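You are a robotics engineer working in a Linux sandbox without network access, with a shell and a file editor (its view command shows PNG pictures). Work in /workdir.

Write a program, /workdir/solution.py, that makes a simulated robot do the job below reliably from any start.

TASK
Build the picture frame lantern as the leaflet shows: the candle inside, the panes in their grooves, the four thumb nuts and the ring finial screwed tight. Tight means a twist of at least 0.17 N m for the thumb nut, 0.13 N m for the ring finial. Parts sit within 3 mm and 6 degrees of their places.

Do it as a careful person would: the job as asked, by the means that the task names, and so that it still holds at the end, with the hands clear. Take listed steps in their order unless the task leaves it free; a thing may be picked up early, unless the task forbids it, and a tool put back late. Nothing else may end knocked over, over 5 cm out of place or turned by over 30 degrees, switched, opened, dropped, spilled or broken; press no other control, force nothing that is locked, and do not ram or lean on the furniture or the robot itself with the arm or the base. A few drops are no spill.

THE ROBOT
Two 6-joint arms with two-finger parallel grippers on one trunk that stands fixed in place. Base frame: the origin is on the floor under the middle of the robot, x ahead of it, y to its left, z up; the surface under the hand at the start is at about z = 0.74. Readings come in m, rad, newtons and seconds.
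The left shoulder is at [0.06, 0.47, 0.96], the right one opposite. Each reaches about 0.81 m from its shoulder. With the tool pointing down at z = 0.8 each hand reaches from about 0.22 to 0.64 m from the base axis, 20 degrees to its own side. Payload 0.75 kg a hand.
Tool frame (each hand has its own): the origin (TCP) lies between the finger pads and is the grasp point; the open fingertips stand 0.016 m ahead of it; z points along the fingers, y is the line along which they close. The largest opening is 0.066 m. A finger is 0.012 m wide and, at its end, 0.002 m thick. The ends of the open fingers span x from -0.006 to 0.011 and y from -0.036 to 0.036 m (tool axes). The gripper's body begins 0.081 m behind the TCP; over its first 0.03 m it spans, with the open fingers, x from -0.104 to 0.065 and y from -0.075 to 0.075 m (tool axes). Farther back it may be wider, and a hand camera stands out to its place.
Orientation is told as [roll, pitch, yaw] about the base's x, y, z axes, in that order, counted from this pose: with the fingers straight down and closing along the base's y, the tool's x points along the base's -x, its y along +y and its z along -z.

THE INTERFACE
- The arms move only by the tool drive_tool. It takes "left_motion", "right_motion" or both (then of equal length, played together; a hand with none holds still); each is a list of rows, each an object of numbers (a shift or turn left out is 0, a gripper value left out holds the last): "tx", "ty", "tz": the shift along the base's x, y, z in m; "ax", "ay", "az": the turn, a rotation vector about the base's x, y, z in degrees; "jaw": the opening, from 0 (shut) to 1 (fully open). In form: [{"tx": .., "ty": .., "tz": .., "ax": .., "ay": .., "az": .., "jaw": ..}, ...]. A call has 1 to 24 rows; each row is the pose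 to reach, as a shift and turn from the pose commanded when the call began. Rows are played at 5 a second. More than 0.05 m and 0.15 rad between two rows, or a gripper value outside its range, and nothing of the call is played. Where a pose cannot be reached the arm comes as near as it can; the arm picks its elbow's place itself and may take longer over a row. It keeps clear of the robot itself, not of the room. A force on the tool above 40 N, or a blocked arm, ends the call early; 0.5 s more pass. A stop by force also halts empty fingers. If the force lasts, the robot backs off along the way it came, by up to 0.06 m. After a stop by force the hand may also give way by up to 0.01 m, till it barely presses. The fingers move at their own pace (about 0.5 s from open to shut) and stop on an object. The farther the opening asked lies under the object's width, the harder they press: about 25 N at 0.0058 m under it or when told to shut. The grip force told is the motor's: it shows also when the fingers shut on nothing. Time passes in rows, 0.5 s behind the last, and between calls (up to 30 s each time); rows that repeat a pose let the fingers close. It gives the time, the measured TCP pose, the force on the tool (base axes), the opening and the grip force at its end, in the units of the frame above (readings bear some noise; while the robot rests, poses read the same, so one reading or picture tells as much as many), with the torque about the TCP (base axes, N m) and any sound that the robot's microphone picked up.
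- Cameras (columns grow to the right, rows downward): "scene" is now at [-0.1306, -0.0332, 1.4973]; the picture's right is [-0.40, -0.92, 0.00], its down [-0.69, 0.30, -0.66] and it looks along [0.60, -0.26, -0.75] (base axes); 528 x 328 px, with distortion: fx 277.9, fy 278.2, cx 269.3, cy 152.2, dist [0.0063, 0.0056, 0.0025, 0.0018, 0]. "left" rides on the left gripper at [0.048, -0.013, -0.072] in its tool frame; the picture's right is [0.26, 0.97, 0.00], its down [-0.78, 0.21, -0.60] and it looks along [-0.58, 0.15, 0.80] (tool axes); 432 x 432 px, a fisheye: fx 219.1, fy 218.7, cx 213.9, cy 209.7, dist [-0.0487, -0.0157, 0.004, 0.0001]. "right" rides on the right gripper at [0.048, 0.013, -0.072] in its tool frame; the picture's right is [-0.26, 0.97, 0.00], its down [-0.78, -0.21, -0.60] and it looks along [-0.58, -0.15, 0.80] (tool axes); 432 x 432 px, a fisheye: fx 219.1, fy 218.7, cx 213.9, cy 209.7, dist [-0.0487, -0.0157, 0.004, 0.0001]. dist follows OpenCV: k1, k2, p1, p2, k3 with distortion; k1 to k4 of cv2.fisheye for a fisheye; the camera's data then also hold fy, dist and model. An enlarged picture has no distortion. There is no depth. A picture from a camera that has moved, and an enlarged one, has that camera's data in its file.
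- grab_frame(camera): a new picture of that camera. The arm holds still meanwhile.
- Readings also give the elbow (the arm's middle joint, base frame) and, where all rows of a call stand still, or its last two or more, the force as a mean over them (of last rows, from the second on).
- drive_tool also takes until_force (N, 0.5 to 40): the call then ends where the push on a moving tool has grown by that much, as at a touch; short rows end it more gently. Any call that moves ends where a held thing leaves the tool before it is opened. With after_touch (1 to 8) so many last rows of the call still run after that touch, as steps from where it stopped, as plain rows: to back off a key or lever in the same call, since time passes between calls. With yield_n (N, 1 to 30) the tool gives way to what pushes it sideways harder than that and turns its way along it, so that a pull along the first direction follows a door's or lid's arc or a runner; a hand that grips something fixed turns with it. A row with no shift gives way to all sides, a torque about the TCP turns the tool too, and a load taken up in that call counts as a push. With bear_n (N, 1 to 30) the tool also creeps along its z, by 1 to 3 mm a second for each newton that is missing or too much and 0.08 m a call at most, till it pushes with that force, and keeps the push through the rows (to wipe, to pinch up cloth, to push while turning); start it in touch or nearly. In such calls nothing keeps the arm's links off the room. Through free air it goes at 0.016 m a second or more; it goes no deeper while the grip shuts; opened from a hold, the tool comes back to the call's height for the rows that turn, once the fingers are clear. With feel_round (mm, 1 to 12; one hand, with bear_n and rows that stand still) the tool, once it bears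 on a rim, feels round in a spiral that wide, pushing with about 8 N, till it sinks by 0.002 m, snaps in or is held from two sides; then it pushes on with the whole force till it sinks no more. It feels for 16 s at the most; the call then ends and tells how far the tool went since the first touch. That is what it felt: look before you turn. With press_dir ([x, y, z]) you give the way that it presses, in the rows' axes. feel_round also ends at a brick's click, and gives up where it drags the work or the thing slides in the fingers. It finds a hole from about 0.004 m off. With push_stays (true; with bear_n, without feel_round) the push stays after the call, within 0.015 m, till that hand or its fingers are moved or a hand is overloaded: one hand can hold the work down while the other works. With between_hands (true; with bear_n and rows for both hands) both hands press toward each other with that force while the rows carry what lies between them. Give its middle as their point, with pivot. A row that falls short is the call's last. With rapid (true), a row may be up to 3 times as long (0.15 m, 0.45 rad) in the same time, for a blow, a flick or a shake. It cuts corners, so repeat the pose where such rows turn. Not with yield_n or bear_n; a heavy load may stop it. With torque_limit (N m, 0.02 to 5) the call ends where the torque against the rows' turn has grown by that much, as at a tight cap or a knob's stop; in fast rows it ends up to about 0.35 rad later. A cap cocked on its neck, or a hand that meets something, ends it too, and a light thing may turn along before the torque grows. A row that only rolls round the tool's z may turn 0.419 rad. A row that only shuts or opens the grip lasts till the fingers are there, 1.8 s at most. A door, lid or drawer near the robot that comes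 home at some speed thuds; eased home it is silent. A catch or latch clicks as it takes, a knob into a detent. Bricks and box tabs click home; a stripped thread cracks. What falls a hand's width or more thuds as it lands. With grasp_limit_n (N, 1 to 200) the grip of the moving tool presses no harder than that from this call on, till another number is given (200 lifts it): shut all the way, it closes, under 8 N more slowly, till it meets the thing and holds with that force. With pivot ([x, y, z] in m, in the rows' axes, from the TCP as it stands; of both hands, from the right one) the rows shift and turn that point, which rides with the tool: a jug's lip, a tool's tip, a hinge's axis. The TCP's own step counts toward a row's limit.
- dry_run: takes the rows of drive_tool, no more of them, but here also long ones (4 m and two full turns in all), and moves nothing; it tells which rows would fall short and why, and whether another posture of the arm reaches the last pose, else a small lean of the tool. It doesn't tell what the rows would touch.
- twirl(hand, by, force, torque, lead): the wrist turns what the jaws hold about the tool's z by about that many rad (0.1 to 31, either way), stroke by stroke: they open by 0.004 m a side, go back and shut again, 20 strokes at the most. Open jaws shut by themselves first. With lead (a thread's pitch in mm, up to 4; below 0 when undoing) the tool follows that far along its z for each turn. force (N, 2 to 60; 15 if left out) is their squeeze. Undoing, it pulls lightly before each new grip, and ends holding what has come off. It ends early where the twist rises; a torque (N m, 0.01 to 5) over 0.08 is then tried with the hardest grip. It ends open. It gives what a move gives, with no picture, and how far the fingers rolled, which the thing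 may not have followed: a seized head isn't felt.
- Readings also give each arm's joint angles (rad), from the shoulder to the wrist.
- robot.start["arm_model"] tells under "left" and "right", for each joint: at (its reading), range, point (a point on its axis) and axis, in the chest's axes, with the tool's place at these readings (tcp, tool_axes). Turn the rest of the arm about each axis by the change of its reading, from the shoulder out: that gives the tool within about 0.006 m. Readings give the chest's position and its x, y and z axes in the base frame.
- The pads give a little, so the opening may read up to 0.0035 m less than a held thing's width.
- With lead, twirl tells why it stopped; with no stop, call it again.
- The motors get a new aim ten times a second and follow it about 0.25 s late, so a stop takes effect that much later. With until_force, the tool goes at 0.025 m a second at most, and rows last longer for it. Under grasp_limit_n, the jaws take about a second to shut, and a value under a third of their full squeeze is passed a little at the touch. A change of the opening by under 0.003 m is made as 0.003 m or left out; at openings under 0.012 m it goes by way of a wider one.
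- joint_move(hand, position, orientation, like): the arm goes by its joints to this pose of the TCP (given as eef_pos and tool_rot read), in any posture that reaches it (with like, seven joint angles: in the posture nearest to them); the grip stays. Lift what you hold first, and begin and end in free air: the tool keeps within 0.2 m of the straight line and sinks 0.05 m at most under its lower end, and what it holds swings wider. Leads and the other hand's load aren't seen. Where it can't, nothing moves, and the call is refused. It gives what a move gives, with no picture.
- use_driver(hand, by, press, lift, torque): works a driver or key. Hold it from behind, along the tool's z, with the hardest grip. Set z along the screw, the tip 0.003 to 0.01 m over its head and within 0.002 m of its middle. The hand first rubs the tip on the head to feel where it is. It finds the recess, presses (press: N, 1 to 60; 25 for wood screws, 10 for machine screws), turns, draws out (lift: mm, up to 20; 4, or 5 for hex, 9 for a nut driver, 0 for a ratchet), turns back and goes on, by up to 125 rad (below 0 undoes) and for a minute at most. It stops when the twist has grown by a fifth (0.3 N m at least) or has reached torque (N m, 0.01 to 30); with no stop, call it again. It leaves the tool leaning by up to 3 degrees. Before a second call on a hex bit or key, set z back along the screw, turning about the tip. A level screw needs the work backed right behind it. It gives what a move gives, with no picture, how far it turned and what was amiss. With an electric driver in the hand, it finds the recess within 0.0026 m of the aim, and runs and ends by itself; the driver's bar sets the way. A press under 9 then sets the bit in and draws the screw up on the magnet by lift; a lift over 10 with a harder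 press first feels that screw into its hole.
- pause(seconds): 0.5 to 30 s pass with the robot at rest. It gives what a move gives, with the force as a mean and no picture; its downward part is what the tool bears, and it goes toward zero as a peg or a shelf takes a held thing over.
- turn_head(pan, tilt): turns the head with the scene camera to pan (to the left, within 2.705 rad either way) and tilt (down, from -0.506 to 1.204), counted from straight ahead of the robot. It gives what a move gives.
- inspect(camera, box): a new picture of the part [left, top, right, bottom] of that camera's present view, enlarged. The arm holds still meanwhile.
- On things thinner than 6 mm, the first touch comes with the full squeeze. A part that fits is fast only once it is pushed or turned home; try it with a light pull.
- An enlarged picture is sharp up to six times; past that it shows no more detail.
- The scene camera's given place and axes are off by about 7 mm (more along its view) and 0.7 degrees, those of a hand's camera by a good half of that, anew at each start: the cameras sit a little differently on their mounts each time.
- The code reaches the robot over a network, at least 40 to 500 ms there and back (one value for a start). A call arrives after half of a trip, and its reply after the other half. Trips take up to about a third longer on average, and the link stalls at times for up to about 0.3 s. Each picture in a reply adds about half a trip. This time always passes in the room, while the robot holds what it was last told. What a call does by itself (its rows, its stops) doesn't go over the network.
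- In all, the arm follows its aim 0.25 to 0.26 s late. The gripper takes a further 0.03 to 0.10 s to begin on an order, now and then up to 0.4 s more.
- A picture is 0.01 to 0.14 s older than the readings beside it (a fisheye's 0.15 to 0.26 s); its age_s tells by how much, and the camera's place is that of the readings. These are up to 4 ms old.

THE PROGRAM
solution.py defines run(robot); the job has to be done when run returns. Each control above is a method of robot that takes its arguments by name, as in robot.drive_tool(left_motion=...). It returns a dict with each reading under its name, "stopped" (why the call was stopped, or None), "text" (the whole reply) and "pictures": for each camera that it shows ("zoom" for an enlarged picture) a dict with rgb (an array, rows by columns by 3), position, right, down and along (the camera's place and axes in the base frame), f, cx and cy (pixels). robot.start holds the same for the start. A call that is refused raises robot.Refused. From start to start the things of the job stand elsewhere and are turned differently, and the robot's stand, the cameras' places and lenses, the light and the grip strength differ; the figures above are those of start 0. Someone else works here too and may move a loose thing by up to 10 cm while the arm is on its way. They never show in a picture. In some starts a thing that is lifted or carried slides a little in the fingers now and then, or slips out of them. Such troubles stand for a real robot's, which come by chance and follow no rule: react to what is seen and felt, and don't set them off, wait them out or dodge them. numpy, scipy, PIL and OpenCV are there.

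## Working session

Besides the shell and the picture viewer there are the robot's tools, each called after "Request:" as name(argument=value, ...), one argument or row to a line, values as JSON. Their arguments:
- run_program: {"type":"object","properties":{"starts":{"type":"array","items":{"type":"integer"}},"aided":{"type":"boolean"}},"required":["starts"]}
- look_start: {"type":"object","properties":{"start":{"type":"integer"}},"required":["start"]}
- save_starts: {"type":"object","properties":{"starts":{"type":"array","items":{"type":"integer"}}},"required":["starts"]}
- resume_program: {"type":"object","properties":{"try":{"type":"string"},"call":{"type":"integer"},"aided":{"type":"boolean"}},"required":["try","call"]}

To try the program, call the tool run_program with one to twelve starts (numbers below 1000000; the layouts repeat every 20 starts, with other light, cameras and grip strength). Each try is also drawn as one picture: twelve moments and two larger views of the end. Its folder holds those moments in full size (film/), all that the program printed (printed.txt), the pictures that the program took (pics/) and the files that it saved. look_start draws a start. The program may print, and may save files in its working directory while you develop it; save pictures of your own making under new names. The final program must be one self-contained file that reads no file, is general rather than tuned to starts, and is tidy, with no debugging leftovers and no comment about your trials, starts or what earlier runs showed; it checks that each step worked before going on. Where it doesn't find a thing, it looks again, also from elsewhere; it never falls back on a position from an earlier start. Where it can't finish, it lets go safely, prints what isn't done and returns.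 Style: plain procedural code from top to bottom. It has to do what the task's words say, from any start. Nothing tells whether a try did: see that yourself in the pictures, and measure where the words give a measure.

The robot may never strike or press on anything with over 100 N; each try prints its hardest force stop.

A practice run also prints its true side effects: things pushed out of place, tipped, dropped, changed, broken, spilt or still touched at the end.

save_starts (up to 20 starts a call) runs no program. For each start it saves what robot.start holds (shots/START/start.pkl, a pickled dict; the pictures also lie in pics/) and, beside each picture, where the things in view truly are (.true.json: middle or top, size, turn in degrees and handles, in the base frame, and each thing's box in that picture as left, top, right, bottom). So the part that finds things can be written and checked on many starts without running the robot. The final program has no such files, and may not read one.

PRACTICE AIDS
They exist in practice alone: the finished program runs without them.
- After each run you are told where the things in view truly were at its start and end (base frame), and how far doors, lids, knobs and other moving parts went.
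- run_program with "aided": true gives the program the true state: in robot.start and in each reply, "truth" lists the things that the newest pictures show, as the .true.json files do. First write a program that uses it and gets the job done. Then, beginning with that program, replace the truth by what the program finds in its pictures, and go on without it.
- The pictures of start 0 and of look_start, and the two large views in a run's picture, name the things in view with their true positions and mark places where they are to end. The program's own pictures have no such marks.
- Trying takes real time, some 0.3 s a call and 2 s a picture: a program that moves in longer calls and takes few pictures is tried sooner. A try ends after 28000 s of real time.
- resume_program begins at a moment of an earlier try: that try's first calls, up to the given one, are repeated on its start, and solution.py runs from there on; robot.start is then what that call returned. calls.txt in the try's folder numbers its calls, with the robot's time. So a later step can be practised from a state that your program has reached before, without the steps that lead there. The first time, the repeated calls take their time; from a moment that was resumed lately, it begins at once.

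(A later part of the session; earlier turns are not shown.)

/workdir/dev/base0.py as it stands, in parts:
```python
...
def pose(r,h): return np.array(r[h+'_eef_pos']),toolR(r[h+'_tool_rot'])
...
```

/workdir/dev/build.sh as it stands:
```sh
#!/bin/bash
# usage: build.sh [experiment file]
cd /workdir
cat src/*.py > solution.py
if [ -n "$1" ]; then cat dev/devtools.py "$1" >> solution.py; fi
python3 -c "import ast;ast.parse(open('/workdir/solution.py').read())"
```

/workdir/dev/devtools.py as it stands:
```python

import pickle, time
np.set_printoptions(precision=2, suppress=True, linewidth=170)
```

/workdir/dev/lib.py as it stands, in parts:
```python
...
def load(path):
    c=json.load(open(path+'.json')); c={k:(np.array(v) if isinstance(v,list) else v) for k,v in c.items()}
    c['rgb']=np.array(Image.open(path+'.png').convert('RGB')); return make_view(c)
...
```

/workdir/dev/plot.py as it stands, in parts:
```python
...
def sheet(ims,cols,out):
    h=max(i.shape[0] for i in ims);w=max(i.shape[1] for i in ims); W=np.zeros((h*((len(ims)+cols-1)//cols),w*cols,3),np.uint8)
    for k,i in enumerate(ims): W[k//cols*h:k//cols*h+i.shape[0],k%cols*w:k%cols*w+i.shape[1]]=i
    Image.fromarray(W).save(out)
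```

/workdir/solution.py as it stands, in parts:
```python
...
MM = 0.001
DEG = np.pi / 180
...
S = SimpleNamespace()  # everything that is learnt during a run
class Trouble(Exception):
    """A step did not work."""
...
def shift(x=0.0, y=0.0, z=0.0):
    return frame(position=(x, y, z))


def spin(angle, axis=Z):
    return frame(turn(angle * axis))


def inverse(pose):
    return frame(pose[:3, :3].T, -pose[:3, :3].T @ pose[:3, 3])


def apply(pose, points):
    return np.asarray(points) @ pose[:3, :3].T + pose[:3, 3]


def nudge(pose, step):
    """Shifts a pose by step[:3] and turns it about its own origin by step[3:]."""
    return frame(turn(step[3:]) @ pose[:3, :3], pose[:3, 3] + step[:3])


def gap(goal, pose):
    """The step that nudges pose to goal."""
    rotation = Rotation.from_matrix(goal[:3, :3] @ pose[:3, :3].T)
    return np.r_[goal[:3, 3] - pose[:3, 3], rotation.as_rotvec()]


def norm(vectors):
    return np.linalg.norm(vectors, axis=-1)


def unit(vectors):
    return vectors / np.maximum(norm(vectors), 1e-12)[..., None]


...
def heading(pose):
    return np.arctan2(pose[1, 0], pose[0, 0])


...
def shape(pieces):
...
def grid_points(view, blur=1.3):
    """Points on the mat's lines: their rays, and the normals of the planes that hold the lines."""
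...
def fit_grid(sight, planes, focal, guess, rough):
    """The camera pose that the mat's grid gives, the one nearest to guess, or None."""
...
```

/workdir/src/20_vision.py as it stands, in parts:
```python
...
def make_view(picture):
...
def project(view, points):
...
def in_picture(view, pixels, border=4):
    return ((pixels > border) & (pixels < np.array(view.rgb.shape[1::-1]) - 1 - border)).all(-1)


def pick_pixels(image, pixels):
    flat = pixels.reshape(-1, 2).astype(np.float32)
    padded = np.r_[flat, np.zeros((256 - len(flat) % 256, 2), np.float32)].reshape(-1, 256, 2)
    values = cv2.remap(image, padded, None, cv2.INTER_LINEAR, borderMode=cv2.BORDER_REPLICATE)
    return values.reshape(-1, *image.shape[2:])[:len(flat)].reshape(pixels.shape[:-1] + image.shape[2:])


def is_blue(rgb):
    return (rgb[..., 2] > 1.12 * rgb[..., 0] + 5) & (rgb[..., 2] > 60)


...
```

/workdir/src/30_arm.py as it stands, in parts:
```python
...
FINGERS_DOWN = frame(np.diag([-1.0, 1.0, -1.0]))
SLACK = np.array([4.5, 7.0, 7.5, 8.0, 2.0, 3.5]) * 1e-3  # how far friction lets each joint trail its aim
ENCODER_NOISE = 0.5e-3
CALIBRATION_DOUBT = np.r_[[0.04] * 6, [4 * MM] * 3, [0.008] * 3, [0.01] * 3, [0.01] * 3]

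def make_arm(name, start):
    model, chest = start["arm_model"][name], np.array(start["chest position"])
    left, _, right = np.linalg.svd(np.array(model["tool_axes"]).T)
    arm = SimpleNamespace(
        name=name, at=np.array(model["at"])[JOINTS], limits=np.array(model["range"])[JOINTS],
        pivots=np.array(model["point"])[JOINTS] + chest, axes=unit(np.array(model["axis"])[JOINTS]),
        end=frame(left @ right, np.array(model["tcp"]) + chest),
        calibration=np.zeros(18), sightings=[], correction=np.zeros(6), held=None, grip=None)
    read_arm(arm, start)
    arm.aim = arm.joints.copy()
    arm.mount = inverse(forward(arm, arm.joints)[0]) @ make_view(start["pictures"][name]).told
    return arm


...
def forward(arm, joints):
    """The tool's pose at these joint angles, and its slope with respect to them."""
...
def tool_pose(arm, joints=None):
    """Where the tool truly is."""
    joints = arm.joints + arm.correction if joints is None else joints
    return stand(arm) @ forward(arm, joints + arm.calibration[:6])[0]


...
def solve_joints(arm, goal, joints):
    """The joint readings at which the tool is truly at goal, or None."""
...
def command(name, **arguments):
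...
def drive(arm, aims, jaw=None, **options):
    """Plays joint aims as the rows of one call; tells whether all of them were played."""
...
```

Request:
run_program(
  starts=[0,1,2,3,4,5,6,7],
)

```text
start 0: the program crashed; ended at 0 s after 0 calls; force stops 0; side effects: none; picture: runs/010_start0/film.png
truly, at the start (base frame, m): candle cup middle [0.353, 0.108, 0.759], turned -90.0 degrees; beaded ring middle [0.383, 0.008, 0.761], turned -90.0 degrees; unlit candle middle [0.353, 0.188, 0.776], turned -90.0 degrees; grooved post middle [0.368, -0.297, 0.804], turned -90.0 degrees; framed pane middle [0.488, -0.316, 0.8], turned 0.0 degrees; grooved post middle [0.368, -0.357, 0.804], turned -90.0 degrees; framed pane middle [0.488, -0.371, 0.8], turned 0.0 degrees; grooved post middle [0.368, -0.417, 0.804], turned -90.0 degrees; framed pane middle [0.488, -0.426, 0.8], turned 0.0 degrees; grooved post middle [0.368, -0.477, 0.804], turned -90.0 degrees; framed pane middle [0.488, -0.481, 0.8], turned 0.0 degrees; lantern crown plate middle [0.478, 0.158, 0.762], turned -90.0 degrees; lantern roof middle [0.498, 0.008, 0.781], turned -90.0 degrees; round hood middle [0.288, 0.008, 0.752], turned -90.0 degrees; thumb nut middle [0.283, -0.297, 0.754], turned -90.0 degrees; thumb nut middle [0.283, -0.357, 0.754], turned -90.0 degrees
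truly, at the end (base frame, m): candle cup middle [0.353, 0.108, 0.759], turned -90.0 degrees; beaded ring middle [0.383, 0.008, 0.761], turned -90.0 degrees; unlit candle middle [0.353, 0.188, 0.776], turned -90.0 degrees; grooved post middle [0.368, -0.297, 0.804], turned -90.0 degrees; framed pane middle [0.488, -0.316, 0.8], turned 0.0 degrees; grooved post middle [0.368, -0.357, 0.804], turned -90.0 degrees; framed pane middle [0.488, -0.371, 0.8], turned 0.0 degrees; grooved post middle [0.368, -0.417, 0.804], turned -90.0 degrees; framed pane middle [0.488, -0.426, 0.8], turned 0.0 degrees; grooved post middle [0.368, -0.477, 0.804], turned -90.0 degrees; framed pane middle [0.488, -0.481, 0.8], turned 0.0 degrees; lantern crown plate middle [0.478, 0.158, 0.762], turned -90.0 degrees; lantern roof middle [0.498, 0.008, 0.781], turned -90.0 degrees; round hood middle [0.288, 0.008, 0.752], turned -90.0 degrees; thumb nut middle [0.283, -0.297, 0.754], turned -90.0 degrees; thumb nut middle [0.283, -0.357, 0.754], turned -90.0 degrees
Traceback (most recent call last):
  File "solution.py", line 613, in run
    p=tool_pose(arm); p[2,3]=max(p[2,3],1.05); rough(arm,p)
                                               ~~~~~^^^^^^^
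  File "solution.py", line 608, in rough
    for k in range(0,len(Q),24): drive(arm,Q[k:k+24])
                                 ~~~~~^^^^^^^^^^^^^^^
  File "solution.py", line 592, in drive
    step = gap(forward(arm, aim)[0], start)
               ~~~~~~~^^^^^^^^^^
  File "solution.py", line 512, in forward
    rotations = turn(arm.axes * (joints - arm.at)[:, None])
                                 ~~~~~~~^~~~~~~~
TypeError: unsupported operand type(s) for -: 'NoneType' and 'float'

start 1: the program crashed; ended at 0 s after 0 calls; force stops 0; side effects: none; picture: runs/010_start1/film.png
truly, at the start (base frame, m): candle cup middle [0.353, 0.108, 0.759], turned -90.0 degrees; beaded ring middle [0.383, 0.008, 0.761], turned -90.0 degrees; unlit candle middle [0.353, 0.188, 0.776], turned -90.0 degrees; grooved post middle [0.368, -0.297, 0.804], turned -90.0 degrees; framed pane middle [0.488, -0.316, 0.8], turned 0.0 degrees; grooved post middle [0.368, -0.357, 0.804], turned -90.0 degrees; framed pane middle [0.488, -0.371, 0.8], turned 0.0 degrees; grooved post middle [0.368, -0.417, 0.804], turned -90.0 degrees; framed pane middle [0.488, -0.426, 0.8], turned 0.0 degrees; grooved post middle [0.368, -0.477, 0.804], turned -90.0 degrees; framed pane middle [0.488, -0.481, 0.8], turned 0.0 degrees; lantern crown plate middle [0.478, 0.158, 0.762], turned -90.0 degrees; lantern roof middle [0.498, 0.008, 0.781], turned -90.0 degrees; round hood middle [0.288, 0.008, 0.752], turned -90.0 degrees; thumb nut middle [0.283, -0.297, 0.754], turned -90.0 degrees; thumb nut middle [0.283, -0.357, 0.754], turned -90.0 degrees
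truly, at the end (base frame, m): candle cup middle [0.353, 0.108, 0.759], turned -90.0 degrees; beaded ring middle [0.383, 0.008, 0.761], turned -90.0 degrees; unlit candle middle [0.353, 0.188, 0.776], turned -90.0 degrees; grooved post middle [0.368, -0.297, 0.804], turned -90.0 degrees; framed pane middle [0.488, -0.316, 0.8], turned 0.0 degrees; grooved post middle [0.368, -0.357, 0.804], turned -90.0 degrees; framed pane middle [0.488, -0.371, 0.8], turned 0.0 degrees; grooved post middle [0.368, -0.417, 0.804], turned -90.0 degrees; framed pane middle [0.488, -0.426, 0.8], turned 0.0 degrees; grooved post middle [0.368, -0.477, 0.804], turned -90.0 degrees; framed pane middle [0.488, -0.481, 0.8], turned 0.0 degrees; lantern crown plate middle [0.478, 0.158, 0.762], turned -90.0 degrees; lantern roof middle [0.498, 0.008, 0.781], turned -90.0 degrees; round hood middle [0.288, 0.008, 0.752], turned -90.0 degrees; thumb nut middle [0.283, -0.297, 0.754], turned -90.0 degrees; thumb nut middle [0.283, -0.357, 0.754], turned -90.0 degrees
Traceback (most recent call last):
  File "solution.py", line 613, in run
    p=tool_pose(arm); p[2,3]=max(p[2,3],1.05); rough(arm,p)
                                               ~~~~~^^^^^^^
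  File "solution.py", line 606, in rough
    for i in range(1,n+1): q=solve_joints(arm,nudge(a,d*i/n),q); Q.append(q)
                             ~~~~~~~~~~~~^^^^^^^^^^^^^^^^^^^^^^
  File "solution.py", line 538, in solve_joints
    goal, joints = inverse(stand(arm)) @ goal, joints + arm.calibration[:6]
                                               ~~~~~~~^~~~~~~~~~~~~~~~~~~~~
TypeError: unsupported operand type(s) for +: 'NoneType' and 'float'

start 2: the program crashed; ended at 0 s after 0 calls; force stops 0; side effects: none; picture: runs/010_start2/film.png
truly, at the start (base frame, m): candle cup middle [0.353, 0.108, 0.759], turned -90.0 degrees; beaded ring middle [0.383, 0.008, 0.761], turned -90.0 degrees; unlit candle middle [0.353, 0.188, 0.776], turned -90.0 degrees; grooved post middle [0.368, -0.297, 0.804], turned -90.0 degrees; framed pane middle [0.488, -0.316, 0.8], turned 0.0 degrees; grooved post middle [0.368, -0.357, 0.804], turned -90.0 degrees; framed pane middle [0.488, -0.371, 0.8], turned 0.0 degrees; grooved post middle [0.368, -0.417, 0.804], turned -90.0 degrees; framed pane middle [0.488, -0.426, 0.8], turned 0.0 degrees; grooved post middle [0.368, -0.477, 0.804], turned -90.0 degrees; framed pane middle [0.488, -0.481, 0.8], turned 0.0 degrees; lantern crown plate middle [0.478, 0.158, 0.762], turned -90.0 degrees; lantern roof middle [0.498, 0.008, 0.781], turned -90.0 degrees; round hood middle [0.288, 0.008, 0.752], turned -90.0 degrees; thumb nut middle [0.283, -0.297, 0.754], turned -90.0 degrees; thumb nut middle [0.283, -0.357, 0.754], turned -90.0 degrees
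truly, at the end (base frame, m): candle cup middle [0.353, 0.108, 0.759], turned -90.0 degrees; beaded ring middle [0.383, 0.008, 0.761], turned -90.0 degrees; unlit candle middle [0.353, 0.188, 0.776], turned -90.0 degrees; grooved post middle [0.368, -0.297, 0.804], turned -90.0 degrees; framed pane middle [0.488, -0.316, 0.8], turned 0.0 degrees; grooved post middle [0.368, -0.357, 0.804], turned -90.0 degrees; framed pane middle [0.488, -0.371, 0.8], turned 0.0 degrees; grooved post middle [0.368, -0.417, 0.804], turned -90.0 degrees; framed pane middle [0.488, -0.426, 0.8], turned 0.0 degrees; grooved post middle [0.368, -0.477, 0.804], turned -90.0 degrees; framed pane middle [0.488, -0.481, 0.8], turned 0.0 degrees; lantern crown plate middle [0.478, 0.158, 0.762], turned -90.0 degrees; lantern roof middle [0.498, 0.008, 0.781], turned -90.0 degrees; round hood middle [0.288, 0.008, 0.752], turned -90.0 degrees; thumb nut middle [0.283, -0.297, 0.754], turned -90.0 degrees; thumb nut middle [0.283, -0.357, 0.754], turned -90.0 degrees
Traceback (most recent call last):
  File "solution.py", line 613, in run
    p=tool_pose(arm); p[2,3]=max(p[2,3],1.05); rough(arm,p)
                                               ~~~~~^^^^^^^
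  File "solution.py", line 606, in rough
    for i in range(1,n+1): q=solve_joints(arm,nudge(a,d*i/n),q); Q.append(q)
                             ~~~~~~~~~~~~^^^^^^^^^^^^^^^^^^^^^^
  File "solution.py", line 538, in solve_joints
    goal, joints = inverse(stand(arm)) @ goal, joints + arm.calibration[:6]
                                               ~~~~~~~^~~~~~~~~~~~~~~~~~~~~
TypeError: unsupported operand type(s) for +: 'NoneType' and 'float'

start 3: the program crashed; ended at 0 s after 0 calls; force stops 0; side effects: none; picture: runs/010_start3/film.png
truly, at the start (base frame, m): candle cup middle [0.353, 0.108, 0.759], turned -90.0 degrees; beaded ring middle [0.383, 0.008, 0.761], turned -90.0 degrees; unlit candle middle [0.353, 0.188, 0.776], turned -90.0 degrees; grooved post middle [0.368, -0.297, 0.804], turned -90.0 degrees; framed pane middle [0.488, -0.316, 0.8], turned 0.0 degrees; grooved post middle [0.368, -0.357, 0.804], turned -90.0 degrees; framed pane middle [0.488, -0.371, 0.8], turned 0.0 degrees; grooved post middle [0.368, -0.417, 0.804], turned -90.0 degrees; framed pane middle [0.488, -0.426, 0.8], turned 0.0 degrees; grooved post middle [0.368, -0.477, 0.804], turned -90.0 degrees; framed pane middle [0.488, -0.481, 0.8], turned 0.0 degrees; lantern crown plate middle [0.478, 0.158, 0.762], turned -90.0 degrees; lantern roof middle [0.498, 0.008, 0.781], turned -90.0 degrees; round hood middle [0.288, 0.008, 0.752], turned -90.0 degrees; thumb nut middle [0.283, -0.297, 0.754], turned -90.0 degrees; thumb nut middle [0.283, -0.357, 0.754], turned -90.0 degrees
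truly, at the end (base frame, m): candle cup middle [0.353, 0.108, 0.759], turned -90.0 degrees; beaded ring middle [0.383, 0.008, 0.761], turned -90.0 degrees; unlit candle middle [0.353, 0.188, 0.776], turned -90.0 degrees; grooved post middle [0.368, -0.297, 0.804], turned -90.0 degrees; framed pane middle [0.488, -0.316, 0.8], turned 0.0 degrees; grooved post middle [0.368, -0.357, 0.804], turned -90.0 degrees; framed pane middle [0.488, -0.371, 0.8], turned 0.0 degrees; grooved post middle [0.368, -0.417, 0.804], turned -90.0 degrees; framed pane middle [0.488, -0.426, 0.8], turned 0.0 degrees; grooved post middle [0.368, -0.477, 0.804], turned -90.0 degrees; framed pane middle [0.488, -0.481, 0.8], turned 0.0 degrees; lantern crown plate middle [0.478, 0.158, 0.762], turned -90.0 degrees; lantern roof middle [0.498, 0.008, 0.781], turned -90.0 degrees; round hood middle [0.288, 0.008, 0.752], turned -90.0 degrees; thumb nut middle [0.283, -0.297, 0.754], turned -90.0 degrees; thumb nut middle [0.283, -0.357, 0.754], turned -90.0 degrees
Traceback (most recent call last):
  File "solution.py", line 613, in run
    p=tool_pose(arm); p[2,3]=max(p[2,3],1.05); rough(arm,p)
                                               ~~~~~^^^^^^^
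  File "solution.py", line 606, in rough
    for i in range(1,n+1): q=solve_joints(arm,nudge(a,d*i/n),q); Q.append(q)
                             ~~~~~~~~~~~~^^^^^^^^^^^^^^^^^^^^^^
  File "solution.py", line 538, in solve_joints
    goal, joints = inverse(stand(arm)) @ goal, joints + arm.calibration[:6]
                                               ~~~~~~~^~~~~~~~~~~~~~~~~~~~~
TypeError: unsupported operand type(s) for +: 'NoneType' and 'float'

start 4: the program crashed; ended at 0 s after 0 calls; force stops 0; side effects: none; picture: runs/010_start4/film.png
truly, at the start (base frame, m): candle cup middle [0.353, 0.108, 0.759], turned -90.0 degrees; beaded ring middle [0.383, 0.008, 0.761], turned -90.0 degrees; unlit candle middle [0.353, 0.188, 0.776], turned -90.0 degrees; grooved post middle [0.368, -0.297, 0.804], turned -90.0 degrees; framed pane middle [0.488, -0.316, 0.8], turned 0.0 degrees; grooved post middle [0.368, -0.357, 0.804], turned -90.0 degrees; framed pane middle [0.488, -0.371, 0.8], turned 0.0 degrees; grooved post middle [0.368, -0.417, 0.804], turned -90.0 degrees; framed pane middle [0.488, -0.426, 0.8], turned 0.0 degrees; grooved post middle [0.368, -0.477, 0.804], turned -90.0 degrees; framed pane middle [0.488, -0.481, 0.8], turned 0.0 degrees; lantern crown plate middle [0.478, 0.158, 0.762], turned -90.0 degrees; lantern roof middle [0.498, 0.008, 0.781], turned -90.0 degrees; round hood middle [0.288, 0.008, 0.752], turned -90.0 degrees; thumb nut middle [0.283, -0.297, 0.754], turned -90.0 degrees; thumb nut middle [0.283, -0.357, 0.754], turned -90.0 degrees
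truly, at the end (base frame, m): candle cup middle [0.353, 0.108, 0.759], turned -90.0 degrees; beaded ring middle [0.383, 0.008, 0.761], turned -90.0 degrees; unlit candle middle [0.353, 0.188, 0.776], turned -90.0 degrees; grooved post middle [0.368, -0.297, 0.804], turned -90.0 degrees; framed pane middle [0.488, -0.316, 0.8], turned 0.0 degrees; grooved post middle [0.368, -0.357, 0.804], turned -90.0 degrees; framed pane middle [0.488, -0.371, 0.8], turned 0.0 degrees; grooved post middle [0.368, -0.417, 0.804], turned -90.0 degrees; framed pane middle [0.488, -0.426, 0.8], turned 0.0 degrees; grooved post middle [0.368, -0.477, 0.804], turned -90.0 degrees; framed pane middle [0.488, -0.481, 0.8], turned 0.0 degrees; lantern crown plate middle [0.478, 0.158, 0.762], turned -90.0 degrees; lantern roof middle [0.498, 0.008, 0.781], turned -90.0 degrees; round hood middle [0.288, 0.008, 0.752], turned -90.0 degrees; thumb nut middle [0.283, -0.297, 0.754], turned -90.0 degrees; thumb nut middle [0.283, -0.357, 0.754], turned -90.0 degrees
Traceback (most recent call last):
  File "solution.py", line 613, in run
    p=tool_pose(arm); p[2,3]=max(p[2,3],1.05); rough(arm,p)
                                               ~~~~~^^^^^^^
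  File "solution.py", line 606, in rough
    for i in range(1,n+1): q=solve_joints(arm,nudge(a,d*i/n),q); Q.append(q)
                             ~~~~~~~~~~~~^^^^^^^^^^^^^^^^^^^^^^
  File "solution.py", line 538, in solve_joints
    goal, joints = inverse(stand(arm)) @ goal, joints + arm.calibration[:6]
                                               ~~~~~~~^~~~~~~~~~~~~~~~~~~~~
TypeError: unsupported operand type(s) for +: 'NoneType' and 'float'

start 5: the program crashed; ended at 0 s after 0 calls; force stops 0; side effects: none; picture: runs/010_start5/film.png
truly, at the start (base frame, m): candle cup middle [0.353, 0.108, 0.759], turned -90.0 degrees; beaded ring middle [0.383, 0.008, 0.761], turned -90.0 degrees; unlit candle middle [0.353, 0.188, 0.776], turned -90.0 degrees; grooved post middle [0.368, -0.297, 0.804], turned -90.0 degrees; framed pane middle [0.488, -0.316, 0.8], turned 0.0 degrees; grooved post middle [0.368, -0.357, 0.804], turned -90.0 degrees; framed pane middle [0.488, -0.371, 0.8], turned 0.0 degrees; grooved post middle [0.368, -0.417, 0.804], turned -90.0 degrees; framed pane middle [0.488, -0.426, 0.8], turned 0.0 degrees; grooved post middle [0.368, -0.477, 0.804], turned -90.0 degrees; framed pane middle [0.488, -0.481, 0.8], turned 0.0 degrees; lantern crown plate middle [0.478, 0.158, 0.762], turned -90.0 degrees; lantern roof middle [0.498, 0.008, 0.781], turned -90.0 degrees; round hood middle [0.288, 0.008, 0.752], turned -90.0 degrees; thumb nut middle [0.283, -0.297, 0.754], turned -90.0 degrees; thumb nut middle [0.283, -0.357, 0.754], turned -90.0 degrees
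truly, at the end (base frame, m): candle cup middle [0.353, 0.108, 0.759], turned -90.0 degrees; beaded ring middle [0.383, 0.008, 0.761], turned -90.0 degrees; unlit candle middle [0.353, 0.188, 0.776], turned -90.0 degrees; grooved post middle [0.368, -0.297, 0.804], turned -90.0 degrees; framed pane middle [0.488, -0.316, 0.8], turned 0.0 degrees; grooved post middle [0.368, -0.357, 0.804], turned -90.0 degrees; framed pane middle [0.488, -0.371, 0.8], turned 0.0 degrees; grooved post middle [0.368, -0.417, 0.804], turned -90.0 degrees; framed pane middle [0.488, -0.426, 0.8], turned 0.0 degrees; grooved post middle [0.368, -0.477, 0.804], turned -90.0 degrees; framed pane middle [0.488, -0.481, 0.8], turned 0.0 degrees; lantern crown plate middle [0.478, 0.158, 0.762], turned -90.0 degrees; lantern roof middle [0.498, 0.008, 0.781], turned -90.0 degrees; round hood middle [0.288, 0.008, 0.752], turned -90.0 degrees; thumb nut middle [0.283, -0.297, 0.754], turned -90.0 degrees; thumb nut middle [0.283, -0.357, 0.754], turned -90.0 degrees
Traceback (most recent call last):
  File "solution.py", line 613, in run
    p=tool_pose(arm); p[2,3]=max(p[2,3],1.05); rough(arm,p)
                                               ~~~~~^^^^^^^
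  File "solution.py", line 606, in rough
    for i in range(1,n+1): q=solve_joints(arm,nudge(a,d*i/n),q); Q.append(q)
                             ~~~~~~~~~~~~^^^^^^^^^^^^^^^^^^^^^^
  File "solution.py", line 538, in solve_joints
    goal, joints = inverse(stand(arm)) @ goal, joints + arm.calibration[:6]
                                               ~~~~~~~^~~~~~~~~~~~~~~~~~~~~
TypeError: unsupported operand type(s) for +: 'NoneType' and 'float'

start 6: the program crashed; ended at 0 s after 0 calls; force stops 0; side effects: none; picture: runs/010_start6/film.png
truly, at the start (base frame, m): candle cup middle [0.353, 0.108, 0.759], turned -90.0 degrees; beaded ring middle [0.383, 0.008, 0.761], turned -90.0 degrees; unlit candle middle [0.353, 0.188, 0.776], turned -90.0 degrees; grooved post middle [0.368, -0.297, 0.804], turned -90.0 degrees; framed pane middle [0.488, -0.316, 0.8], turned 0.0 degrees; grooved post middle [0.368, -0.357, 0.804], turned -90.0 degrees; framed pane middle [0.488, -0.371, 0.8], turned 0.0 degrees; grooved post middle [0.368, -0.417, 0.804], turned -90.0 degrees; framed pane middle [0.488, -0.426, 0.8], turned 0.0 degrees; grooved post middle [0.368, -0.477, 0.804], turned -90.0 degrees; framed pane middle [0.488, -0.481, 0.8], turned 0.0 degrees; lantern crown plate middle [0.478, 0.158, 0.762], turned -90.0 degrees; lantern roof middle [0.498, 0.008, 0.781], turned -90.0 degrees; round hood middle [0.288, 0.008, 0.752], turned -90.0 degrees; thumb nut middle [0.283, -0.297, 0.754], turned -90.0 degrees; thumb nut middle [0.283, -0.357, 0.754], turned -90.0 degrees
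truly, at the end (base frame, m): candle cup middle [0.353, 0.108, 0.759], turned -90.0 degrees; beaded ring middle [0.383, 0.008, 0.761], turned -90.0 degrees; unlit candle middle [0.353, 0.188, 0.776], turned -90.0 degrees; grooved post middle [0.368, -0.297, 0.804], turned -90.0 degrees; framed pane middle [0.488, -0.316, 0.8], turned 0.0 degrees; grooved post middle [0.368, -0.357, 0.804], turned -90.0 degrees; framed pane middle [0.488, -0.371, 0.8], turned 0.0 degrees; grooved post middle [0.368, -0.417, 0.804], turned -90.0 degrees; framed pane middle [0.488, -0.426, 0.8], turned 0.0 degrees; grooved post middle [0.368, -0.477, 0.804], turned -90.0 degrees; framed pane middle [0.488, -0.481, 0.8], turned 0.0 degrees; lantern crown plate middle [0.478, 0.158, 0.762], turned -90.0 degrees; lantern roof middle [0.498, 0.008, 0.781], turned -90.0 degrees; round hood middle [0.288, 0.008, 0.752], turned -90.0 degrees; thumb nut middle [0.283, -0.297, 0.754], turned -90.0 degrees; thumb nut middle [0.283, -0.357, 0.754], turned -90.0 degrees
Traceback (most recent call last):
  File "solution.py", line 613, in run
    p=tool_pose(arm); p[2,3]=max(p[2,3],1.05); rough(arm,p)
                                               ~~~~~^^^^^^^
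  File "solution.py", line 606, in rough
    for i in range(1,n+1): q=solve_joints(arm,nudge(a,d*i/n),q); Q.append(q)
                             ~~~~~~~~~~~~^^^^^^^^^^^^^^^^^^^^^^
  File "solution.py", line 538, in solve_joints
    goal, joints = inverse(stand(arm)) @ goal, joints + arm.calibration[:6]
                                               ~~~~~~~^~~~~~~~~~~~~~~~~~~~~
TypeError: unsupported operand type(s) for +: 'NoneType' and 'float'

start 7: the program crashed; ended at 0 s after 0 calls; force stops 0; side effects: none; picture: runs/010_start7/film.png
truly, at the start (base frame, m): candle cup middle [0.353, 0.108, 0.759], turned -90.0 degrees; beaded ring middle [0.383, 0.008, 0.761], turned -90.0 degrees; unlit candle middle [0.353, 0.188, 0.776], turned -90.0 degrees; grooved post middle [0.368, -0.297, 0.804], turned -90.0 degrees; framed pane middle [0.488, -0.316, 0.8], turned 0.0 degrees; grooved post middle [0.368, -0.357, 0.804], turned -90.0 degrees; framed pane middle [0.488, -0.371, 0.8], turned 0.0 degrees; grooved post middle [0.368, -0.417, 0.804], turned -90.0 degrees; framed pane middle [0.488, -0.426, 0.8], turned 0.0 degrees; grooved post middle [0.368, -0.477, 0.804], turned -90.0 degrees; framed pane middle [0.488, -0.481, 0.8], turned 0.0 degrees; lantern crown plate middle [0.478, 0.158, 0.762], turned -90.0 degrees; lantern roof middle [0.498, 0.008, 0.781], turned -90.0 degrees; round hood middle [0.288, 0.008, 0.752], turned -90.0 degrees; thumb nut middle [0.283, -0.297, 0.754], turned -90.0 degrees; thumb nut middle [0.283, -0.357, 0.754], turned -90.0 degrees
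truly, at the end (base frame, m): candle cup middle [0.353, 0.108, 0.759], turned -90.0 degrees; beaded ring middle [0.383, 0.008, 0.761], turned -90.0 degrees; unlit candle middle [0.353, 0.188, 0.776], turned -90.0 degrees; grooved post middle [0.368, -0.297, 0.804], turned -90.0 degrees; framed pane middle [0.488, -0.316, 0.8], turned 0.0 degrees; grooved post middle [0.368, -0.357, 0.804], turned -90.0 degrees; framed pane middle [0.488, -0.371, 0.8], turned 0.0 degrees; grooved post middle [0.368, -0.417, 0.804], turned -90.0 degrees; framed pane middle [0.488, -0.426, 0.8], turned 0.0 degrees; grooved post middle [0.368, -0.477, 0.804], turned -90.0 degrees; framed pane middle [0.488, -0.481, 0.8], turned 0.0 degrees; lantern crown plate middle [0.478, 0.158, 0.762], turned -90.0 degrees; lantern roof middle [0.498, 0.008, 0.781], turned -90.0 degrees; round hood middle [0.288, 0.008, 0.752], turned -90.0 degrees; thumb nut middle [0.283, -0.297, 0.754], turned -90.0 degrees; thumb nut middle [0.283, -0.357, 0.754], turned -90.0 degrees
Traceback (most recent call last):
  File "solution.py", line 613, in run
    p=tool_pose(arm); p[2,3]=max(p[2,3],1.05); rough(arm,p)
                                               ~~~~~^^^^^^^
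  File "solution.py", line 606, in rough
    for i in range(1,n+1): q=solve_joints(arm,nudge(a,d*i/n),q); Q.append(q)
                             ~~~~~~~~~~~~^^^^^^^^^^^^^^^^^^^^^^
  File "solution.py", line 538, in solve_joints
    goal, joints = inverse(stand(arm)) @ goal, joints + arm.calibration[:6]
                                               ~~~~~~~^~~~~~~~~~~~~~~~~~~~~
TypeError: unsupported operand type(s) for +: 'NoneType' and 'float'
```

```bash
cd /workdir; cat > /tmp/t.py <<'E'
import sys; sys.path.insert(0,'/workdir/dev')
from lib import *
ims=[]
for k in range(20):
    s=pickle.load(open(f'shots/{k}/start.pkl','rb')); v=make_view(s['pictures']['scene'])
    xs,ys=np.meshgrid(np.arange(0.1,0.8,0.004),np.arange(-0.8,0.8,0.004),indexing='ij')
    P=np.stack([xs,ys,0*xs+0.74],-1); px=project(v,P); c=pick_pixels(v.rgb,px)*in_picture(v,px)[...,None]
    m=is_blue(c); lab,n=ndimage.label(ndimage.binary_opening(m,iterations=2)); big=lab==np.bincount(lab[lab>0]).argmax()
    mat=np.median(c[big],0)
    def col(*p): return pick_pixels(v.rgb,project(v,np.array([p])))[0]
    if k<20: print(k,'mat',mat,'body',col(0.1,-0.2,0.74),'table',col(0.62,-0.4,0.74),'post',col(0.358,-0.417,0.8),'n',m.sum(),big.sum())
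    if k%2==0: ims.append(np.where(big[...,None],c*[1,0.5,0.5],np.where(m[...,None],c*[0.5,1,0.5],c))[::-1,::-1].astype(np.uint8))
sheet(ims,3,'/tmp/a.png')
E
rm -f /tmp/a.png; python3 /tmp/t.py
```

```text
0 mat [138.62 175.52 194.06] body [107.71 110.76 111.9 ] table [216.91 195.31 149.44] post [23.02 25.56 26.39] n 10375 9815
1 mat [120.88 146.15 158.76] body [98.27 95.53 94.3 ] table [203.51 175.54 133.07] post [19.82 20.79 20.8 ] n 10069 9558
2 mat [145.35 183.27 206.81] body [110.23 112.19 115.9 ] table [238.15 210.93 168.09] post [25.56 31.28 35.67] n 10479 9813
3 mat [169.3  195.49 208.92] body [137.4  127.61 124.52] table [254.83 232.74 176.05] post [47.59 46.59 44.28] n 8416 7888
4 mat [136.8  174.33 197.2 ] body [105.78 108.7  113.34] table [209.77 185.02 139.87] post [ 83.75 102.03 114.69] n 10716 10036
5 mat [134.02 158.56 170.22] body [103.12  97.25  96.12] table [197.38 167.53 126.36] post [19.5  21.94 22.69] n 9164 8887
6 mat [139.23 170.87 178.94] body [102.41 101.1   96.53] table [157.89 120.86  62.88] post [101.58 122.43 128.83] n 9618 9154
7 mat [142.33 177.18 194.75] body [115.22 113.5  115.35] table [222.82 194.34 149.67] post [17.96 17.96 18.62] n 10630 9917
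8 mat [152.58 188.23 208.43] body [124.63 123.48 126.3 ] table [240.31 213.75 166.81] post [35.5  34.98 36.5 ] n 10407 9691
9 mat [140.02 168.62 186.14] body [99.01 95.52 97.52] table [212.88 182.88 142.09] post [69.68 81.73 91.55] n 10568 10082
10 mat [143.96 186.67 209.28] body [113.53 119.73 123.73] table [220.74 206.94 163.88] post [19.46 23.55 26.39] n 10802 10206
11 mat [157.07 192.78 207.2 ] body [112.56 113.   111.56] table [237.34 215.37 166.37] post [28.52 35.52 38.27] n 10115 9701
12 mat [136.11 176.38 199.58] body [105.44 111.44 115.44] table [222.22 204.22 162.22] post [35.31 39.28 40.66] n 11155 10500
13 mat [138.32 174.4  192.62] body [113.17 115.1  117.68] table [220.65 199.77 155.88] post [23.28 26.78 28.34] n 10646 10070
14 mat [136.34 168.1  186.94] body [112.95 113.42 112.47] table [222.31 193.06 147.25] post [67.27 81.22 90.72] n 10702 10114
15 mat [146.05 178.6  193.45] body [117.34 116.22 115.18] table [230.75 203.44 154.31] post [28.48 30.7  32.46] n 10363 9886
16 mat [146.61 177.82 192.58] body [113.31 111.64 110.11] table [240.59 210.   161.03] post [41.2  40.68 39.57] n 9943 9395
17 mat [155.45 194.96 216.46] body [117.62 119.38 121.81] table [229.93 205.73 159.38] post [41.79 52.27 59.71] n 10387 9678
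18 mat [136.27 174.21 195.01] body [105.12 107.36 111.83] table [213.86 199.86 159.88] post [106.32 131.12 146.36] n 11936 11299
19 mat [139.62 172.81 188.63] body [111.5  112.44 110.47] table [219.97 195.41 147.86] post [39.77 39.48 39.88] n 11061 10446
```

View /tmp/a.png

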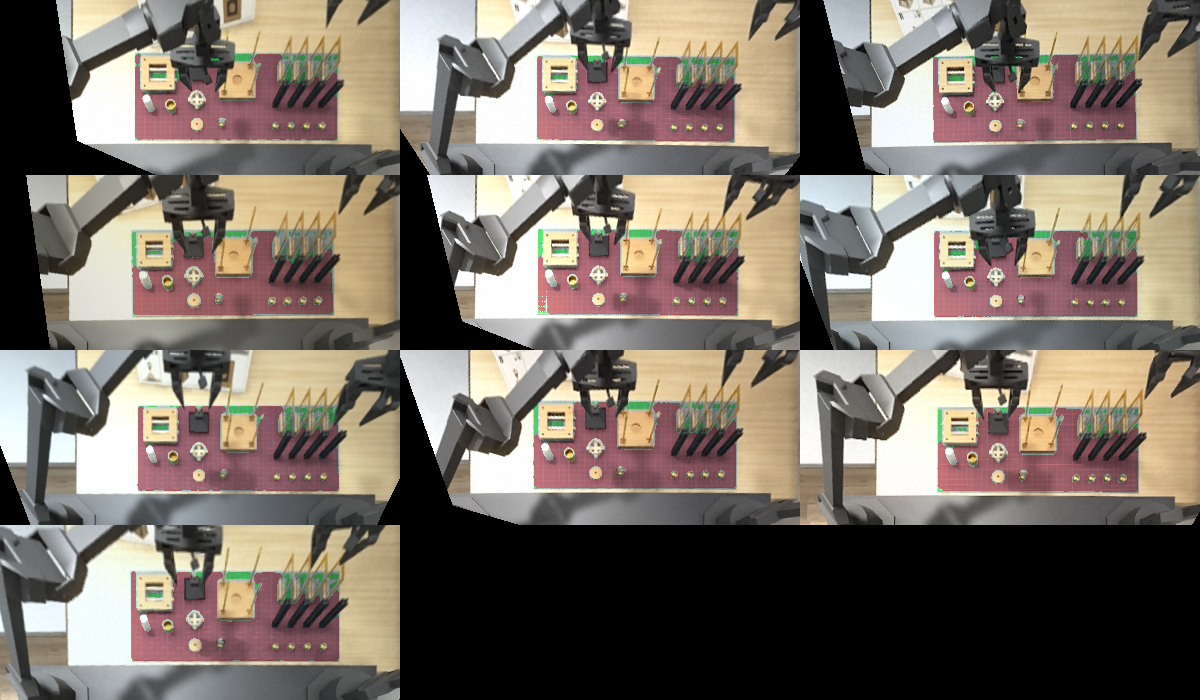

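```bash
cd /workdir; python3 - <<'E'
s=open('src/30_arm.py').read()
s=s.replace("calibration=np.zeros(18), sightings=[], correction=np.zeros(6), held=None, grip=None)",
"calibration=np.zeros(18), sightings=[], correction=np.zeros(6), lag=np.array([-SLACK, SLACK]) * 0.7,\n        held=None, grip=None, view=None)")
s=s.replace("SLACK = np.array([4.5, 7.0, 7.5, 8.0, 2.0, 3.5]) * 1e-3","SLACK = np.array([4.0, 6.0, 5.5, 4.0, 2.0, 3.0]) * 1e-3")
s=s.replace("[0.01] * 3, [0.01] * 3]","[0.02] * 3, [0.01] * 3]")
s+='''

def reach(arm, goal):
    """The joint readings for a tool pose in the arm's usual posture, or None."""
    wrist = apply(goal, -0.2 * Z) - arm.pivots[1]
    if norm(wrist) > 0.62:
        return None
    bearing = np.arctan2(wrist[1], wrist[0])
    seed = np.array([bearing, 0.4, 1.3, 0, 1.4, 0])
    miss = gap(goal, tool_pose(arm, seed))
    seed[5] = np.clip(miss[3:] @ forward(arm, seed)[1][3:, 5], -2.9, 2.9)
    return solve_joints(arm, goal, seed)


def straight(arm, goal, joints=None):
    """The joint path on which the tool goes straight to goal."""
    path = [arm.joints + arm.correction if joints is None else joints]
    start = tool_pose(arm, path[0])
    step = gap(goal, start)
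    count = int(max(norm(step[:3]) / 0.01, norm(step[3:]) / 0.1)) + 1
    for number in range(1, count + 1):
        path.append(solve_joints(arm, nudge(start, step * number / count), path[-1]))
        if path[-1] is None:
            raise Trouble("a pose is out of reach")
    return path[1:]


def follow(arm, path, jaw=None, pace=1.0, **options):
    """Moves along a joint path, easing out. Each joint is led by what its friction holds it back."""
    corners = np.array([arm.joints + arm.correction, *path])
    fine = np.concatenate([np.linspace(a, b, int(abs(b - a).max() / 0.05) + 1, endpoint=False)
                           for a, b in zip(corners, corners[1:])] + [corners[-1:]])
    poses = [forward(arm, joints)[0] for joints in fine]
    steps = np.array([gap(b, a) for a, b in zip(poses, poses[1:])])
    time = np.r_[0, np.cumsum(np.maximum(norm(steps[:, :3]) / 0.03 / pace, norm(steps[:, 3:]) / 0.1) + 1e-9)]
    ticks = time[-1] * (1 - np.linspace(1, 0, int(1.4 * time[-1]) + 3) ** 1.4)
    rows = np.array([np.interp(ticks, time, column) for column in fine.T]).T
    aims, lead, ways = [], arm.aim - corners[0], np.zeros(6)
    for before, joints in zip(rows, rows[1:]):
        ways = np.where(abs(joints - before) > 2e-4, np.sign(joints - before), ways)
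        aims.append(joints + np.where(ways == 0, lead, np.where(ways > 0, arm.lag[1], arm.lag[0])))
    aims += [aims[-1]] * 2
    for first in range(0, len(aims), 24):
        if not drive(arm, aims[first:first + 24], jaw, **options):
            return False
    return True


def note_lag(arm, ways):
    """Learns how far the joints trail, after a free move in these directions."""
    trailing = arm.aim - arm.joints - arm.correction
    arm.lag = np.where(ways == 0, arm.lag, trailing + (np.array([[-1], [1]]) - ways) * 0.7 * SLACK)


def move(arm, path, jaw=None, pace=1.0):
    """Follows a path through free air."""
    before = ([arm.joints] + list(path))[-2]
    if not follow(arm, path, jaw, pace):
        raise Trouble(f"the {arm.name} arm was stopped on its way")
    note_lag(arm, np.sign(path[-1] - before) * (abs(path[-1] - before) > 0.004))
'''
open('src/30_arm.py','w').write(s)
E
cat > src/40_looks.py <<'E'


# ---------------------------------------------------------------- the scene camera

TABLE = 0.74


def box_around(view, points, least=0):
    """The part of a picture that holds the points, at least so many pixels wide."""
    pixels, size = project(view, points), np.array(view.rgb.shape[1::-1])
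    half = np.maximum((np.ptp(pixels, axis=0) / size).max() * size, least * size / size[0]) / 2
    half = np.minimum(half, size / 2 - 2)
    middle = np.clip((pixels.min(0) + pixels.max(0)) / 2, half + 1, size - half - 1)
    return [int(value) for value in np.r_[middle - half, middle + half]]


def enlarge(camera, box):
    return make_view(command("inspect", camera=camera, box=box)["pictures"]["zoom"])


def mat_corners(view, height, spacing):
    """The corners of the largest blue patch on the table, or None."""
    x, y = np.meshgrid(np.arange(0.1, 0.9, spacing), np.arange(-0.9, 0.9, spacing))
    points = np.stack([x, y, np.full(x.shape, height)], -1)
    pixels = project(view, points)
    blue = is_blue(pick_pixels(cv2.GaussianBlur(view.rgb, (0, 0), 1.0), pixels)) & in_picture(view, pixels)
    patches = ndimage.label(ndimage.binary_opening(ndimage.binary_closing(blue, iterations=2), iterations=2))[0]
    sizes = np.bincount(patches.ravel())[1:]
    if sizes.max(initial=0) * spacing ** 2 < 0.03:
        return None
    corners = cv2.boxPoints(cv2.minAreaRect(points[patches == sizes.argmax() + 1][:, :2].astype(np.float32)))
    return np.c_[corners, np.full(4, height)]


def panorama(points, zoom=3.3):
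    """One sharp scene picture around the points, put together from enlarged ones."""
    size = np.array(S.scene.rgb.shape[1::-1])
    pixels = project(S.scene, points)
    low, high = np.clip(pixels.min(0), 3, size - 4), np.clip(pixels.max(0), 3, size - 4)
    counts = np.ceil((high - low) * zoom / size).astype(int).clip(1)
    view = SimpleNamespace(**{**vars(S.scene), "focal": S.scene.focal * zoom, "centre": (S.scene.centre - low) * zoom})
    view.rgb = np.zeros((*((high - low) * zoom).astype(int)[::-1], 3), np.float32)
    for index in np.ndindex(*counts):
        first, last = (low + (high - low) * (np.array(index) + end) / counts for end in (0, 1))
        tile = enlarge("scene", [int(value) for value in np.r_[first - 2, last + 3]])
        scale = view.focal / tile.focal
        warp = np.c_[np.diag(scale), view.centre - scale * tile.centre]
        rgb, cover = (cv2.warpAffine(image, warp, view.rgb.shape[1::-1], flags=cv2.INTER_CUBIC)
                      for image in (tile.rgb, np.pad(np.ones(np.array(tile.rgb.shape[:2]) - 4), 2)))
        view.rgb[cover > 0.5] = rgb[cover > 0.5].clip(0, 255)
    return view


def over_the_mat():
    middle = S.mat.mean(0)
    rim = S.mat + 0.03 * unit(S.mat - middle)
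    return np.r_[rim, S.mat + 0.12 * Z]


def find_mat():
    """Turns the head to the mat and sets up the world frame on its grid; gives a picture of it."""
    for pan in (0.0, -0.6, 0.6):
        command("turn_head", pan=pan, tilt=0.95)
        S.scene = make_view(command("grab_frame", camera="scene")["pictures"]["scene"])
        S.mat = mat_corners(S.scene, TABLE, 4 * MM)
        if S.mat is None:
            continue
        way = S.mat.mean(0) + 0.05 * Z - S.scene.pose[:3, 3]
        command("turn_head", pan=float(np.arctan2(way[1], way[0])), tilt=float(np.arctan2(-way[2], norm(way[:2]))))
        S.scene = make_view(command("grab_frame", camera="scene")["pictures"]["scene"])
        view = panorama(over_the_mat())
        if level_on_grid(view):
            return view
    raise Trouble("the mat is not in sight")


def level_on_grid(view):
    sight, planes = grid_points(view, 1.0)
    lines = np.cross(planes @ view.pose[:3, :3].T, Z)
    S.grid = shift(z=TABLE) @ spin(np.angle(np.exp(4j * np.arctan2(lines[:, 1], lines[:, 0])).sum()) / 4)
    seen = fit_grid(sight, planes, view.focal[0], view.told, True)
    if seen is None:
        return False
    centre = S.mat.mean(0)
    told = view.told @ inverse(seen.pose)
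    level = shift(*apply(told, centre)) @ spin(heading(told)) @ shift(*-centre)
    S.grid, S.scene.pose = level @ S.grid, level @ seen.pose
    view.pose = S.scene.pose
    S.mat = mat_corners(view, S.grid[2, 3], 2 * MM)
    return S.mat is not None
E
cat > dev/e3.py <<'E'
def park(arm):
    side=np.sign(arm.pivots[0][1])
    move(arm,[reach(arm,shift(0.32,0.47*side,1.05)@FINGERS_DOWN)])
def run(robot):
    S.robot=robot; S.misprint=np.zeros((2,200))
    S.arms=L,R=[make_arm(n,robot.start) for n in('left','right')]
    for arm in S.arms: park(arm)
    v=find_mat()
    print(S.grid[:3,3]*1000,heading(S.grid)/DEG,S.mat[:,:2].ravel()*1000,v.rgb.shape)
    pickle.dump((v,S.scene,S.grid,S.mat),open('scene.pkl','wb'))
E
dev/build.sh dev/e3.py
cat > dev/mock.py <<'E'
"""kinematic mock: catches python errors in motion code; pictures come from the saved start"""
import sys,pickle,numpy as np
G={}; exec(compile(open('/workdir/solution.py').read(),'solution.py','exec'),G)
class Mock:
    class Refused(Exception): pass
    def __init__(s,k=0):
        s.start=pickle.load(open(f'/workdir/shots/{k}/start.pkl','rb')); s.state={a:b for a,b in s.start.items() if a!='pictures'}; s.state.update(stopped=None,text='')
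        s.arms={n:G['make_arm'](n,s.start) for n in('left','right')}; s.n=0
    def drive_tool(s,**k):
        for n,a in s.arms.items():
            rows=k.get(n+'_motion')
            if not rows: continue
            assert len(rows)<=24; p0=last=G['tool_pose'](a)
            for r in rows:
                p=G['nudge'](p0,np.array([r[x] for x in('tx','ty','tz','ax','ay','az')])*[1,1,1,*[np.pi/180]*3]); d=G['gap'](p,last); last=p
                assert np.linalg.norm(d[:3])<=0.05 and np.linalg.norm(d[3:])<=0.15,d
                a.joints=G['solve_joints'](a,p,a.joints); s.n+=1
            q=np.zeros(7); q[G['JOINTS']]=a.joints
            s.state.update({n+'_joint angles':q,n+'_eef_pos':p[:3,3],n+'_tool_rot':G['Rotation'].from_matrix((p@G['FINGERS_DOWN'])[:3,:3]).as_euler('xyz')})
            print(n,len(rows),p[:3,3].round(3))
        return dict(s.state)
    def turn_head(s,**k): return dict(s.state)
    def grab_frame(s,camera): return dict(s.state,pictures={camera:s.start['pictures'][camera]})
    def inspect(s,camera,box):
        import cv2
        p=dict(s.start['pictures'][camera]); h,w=p['rgb'].shape[:2]; assert box[0]>=0 and box[1]>=0 and box[2]<=w and box[3]<=h,box
        z=w/(box[2]-box[0]); p['rgb']=cv2.resize(p['rgb'][box[1]:box[3],box[0]:box[2]],None,fx=z,fy=z); p.update(f=p['f']*z,fy=p['f']*z,cx=(p['cx']-box[0])*z,cy=(p['cy']-box[1])*z,model=None); print(box)
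        return dict(s.state,pictures={'zoom':p})
if __name__=='__main__': G['run'](Mock())
E
cd /tmp && python3 /workdir/dev/mock.py 2>&1 | tail -20
```

```text
[83, 187, 234, 289]
[229, 90, 379, 192]
[229, 187, 379, 289]
[83, 90, 234, 192]
[83, 187, 234, 289]
[229, 90, 379, 192]
[229, 187, 379, 289]
[83, 90, 234, 192]
[83, 187, 234, 289]
[229, 90, 379, 192]
[229, 187, 379, 289]
Traceback (most recent call last):
  File "/workdir/dev/mock.py", line 29, in <module>
    if __name__=='__main__': G['run'](Mock())
                             ~~~~~~~~^^^^^^^^
  File "solution.py", line 762, in run
    v=find_mat()
  File "solution.py", line 735, in find_mat
    raise Trouble("the mat is not in sight")
Trouble: the mat is not in sight
```

Request:
run_program(
  starts=[3],
)

```text
start 3: the program ran to its end; ended at 12 s after 11 calls; force stops 0; side effects: none; picture: runs/011_start3/film.png
truly, at the start (base frame, m): candle cup middle [0.353, 0.108, 0.759], turned -90.0 degrees; beaded ring middle [0.383, 0.008, 0.761], turned -90.0 degrees; unlit candle middle [0.353, 0.188, 0.776], turned -90.0 degrees; grooved post middle [0.368, -0.297, 0.804], turned -90.0 degrees; framed pane middle [0.488, -0.316, 0.8], turned 0.0 degrees; grooved post middle [0.368, -0.357, 0.804], turned -90.0 degrees; framed pane middle [0.488, -0.371, 0.8], turned 0.0 degrees; grooved post middle [0.368, -0.417, 0.804], turned -90.0 degrees; framed pane middle [0.488, -0.426, 0.8], turned 0.0 degrees; grooved post middle [0.368, -0.477, 0.804], turned -90.0 degrees; framed pane middle [0.488, -0.481, 0.8], turned 0.0 degrees; lantern crown plate middle [0.478, 0.158, 0.762], turned -90.0 degrees; lantern roof middle [0.498, 0.008, 0.781], turned -90.0 degrees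; round hood middle [0.288, 0.008, 0.752], turned -90.0 degrees; thumb nut middle [0.283, -0.297, 0.754], turned -90.0 degrees; thumb nut middle [0.283, -0.357, 0.754], turned -90.0 degrees
truly, at the end (base frame, m): candle cup middle [0.353, 0.108, 0.759], turned -90.0 degrees; beaded ring middle [0.383, 0.008, 0.761], turned -90.0 degrees; unlit candle middle [0.353, 0.188, 0.776], turned -90.0 degrees; grooved post middle [0.368, -0.297, 0.804], turned -90.0 degrees; framed pane middle [0.488, -0.316, 0.8], turned 0.0 degrees; grooved post middle [0.368, -0.357, 0.804], turned -90.0 degrees; framed pane middle [0.488, -0.371, 0.8], turned 0.0 degrees; grooved post middle [0.368, -0.417, 0.804], turned -90.0 degrees; framed pane middle [0.488, -0.426, 0.8], turned 0.0 degrees; grooved post middle [0.368, -0.477, 0.804], turned -90.0 degrees; framed pane middle [0.488, -0.481, 0.8], turned 0.0 degrees; lantern crown plate middle [0.478, 0.158, 0.762], turned -90.0 degrees; lantern roof middle [0.498, 0.008, 0.781], turned -90.0 degrees; round hood middle [0.288, 0.008, 0.752], turned -90.0 degrees; thumb nut middle [0.283, -0.297, 0.754], turned -90.0 degrees; thumb nut middle [0.283, -0.357, 0.754], turned -90.0 degrees
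[ -1.91   8.24 746.25] -0.08060441555298478 [ 230. -548.  564. -548.  564.  246.  230.  246.] (459, 806, 3)
```

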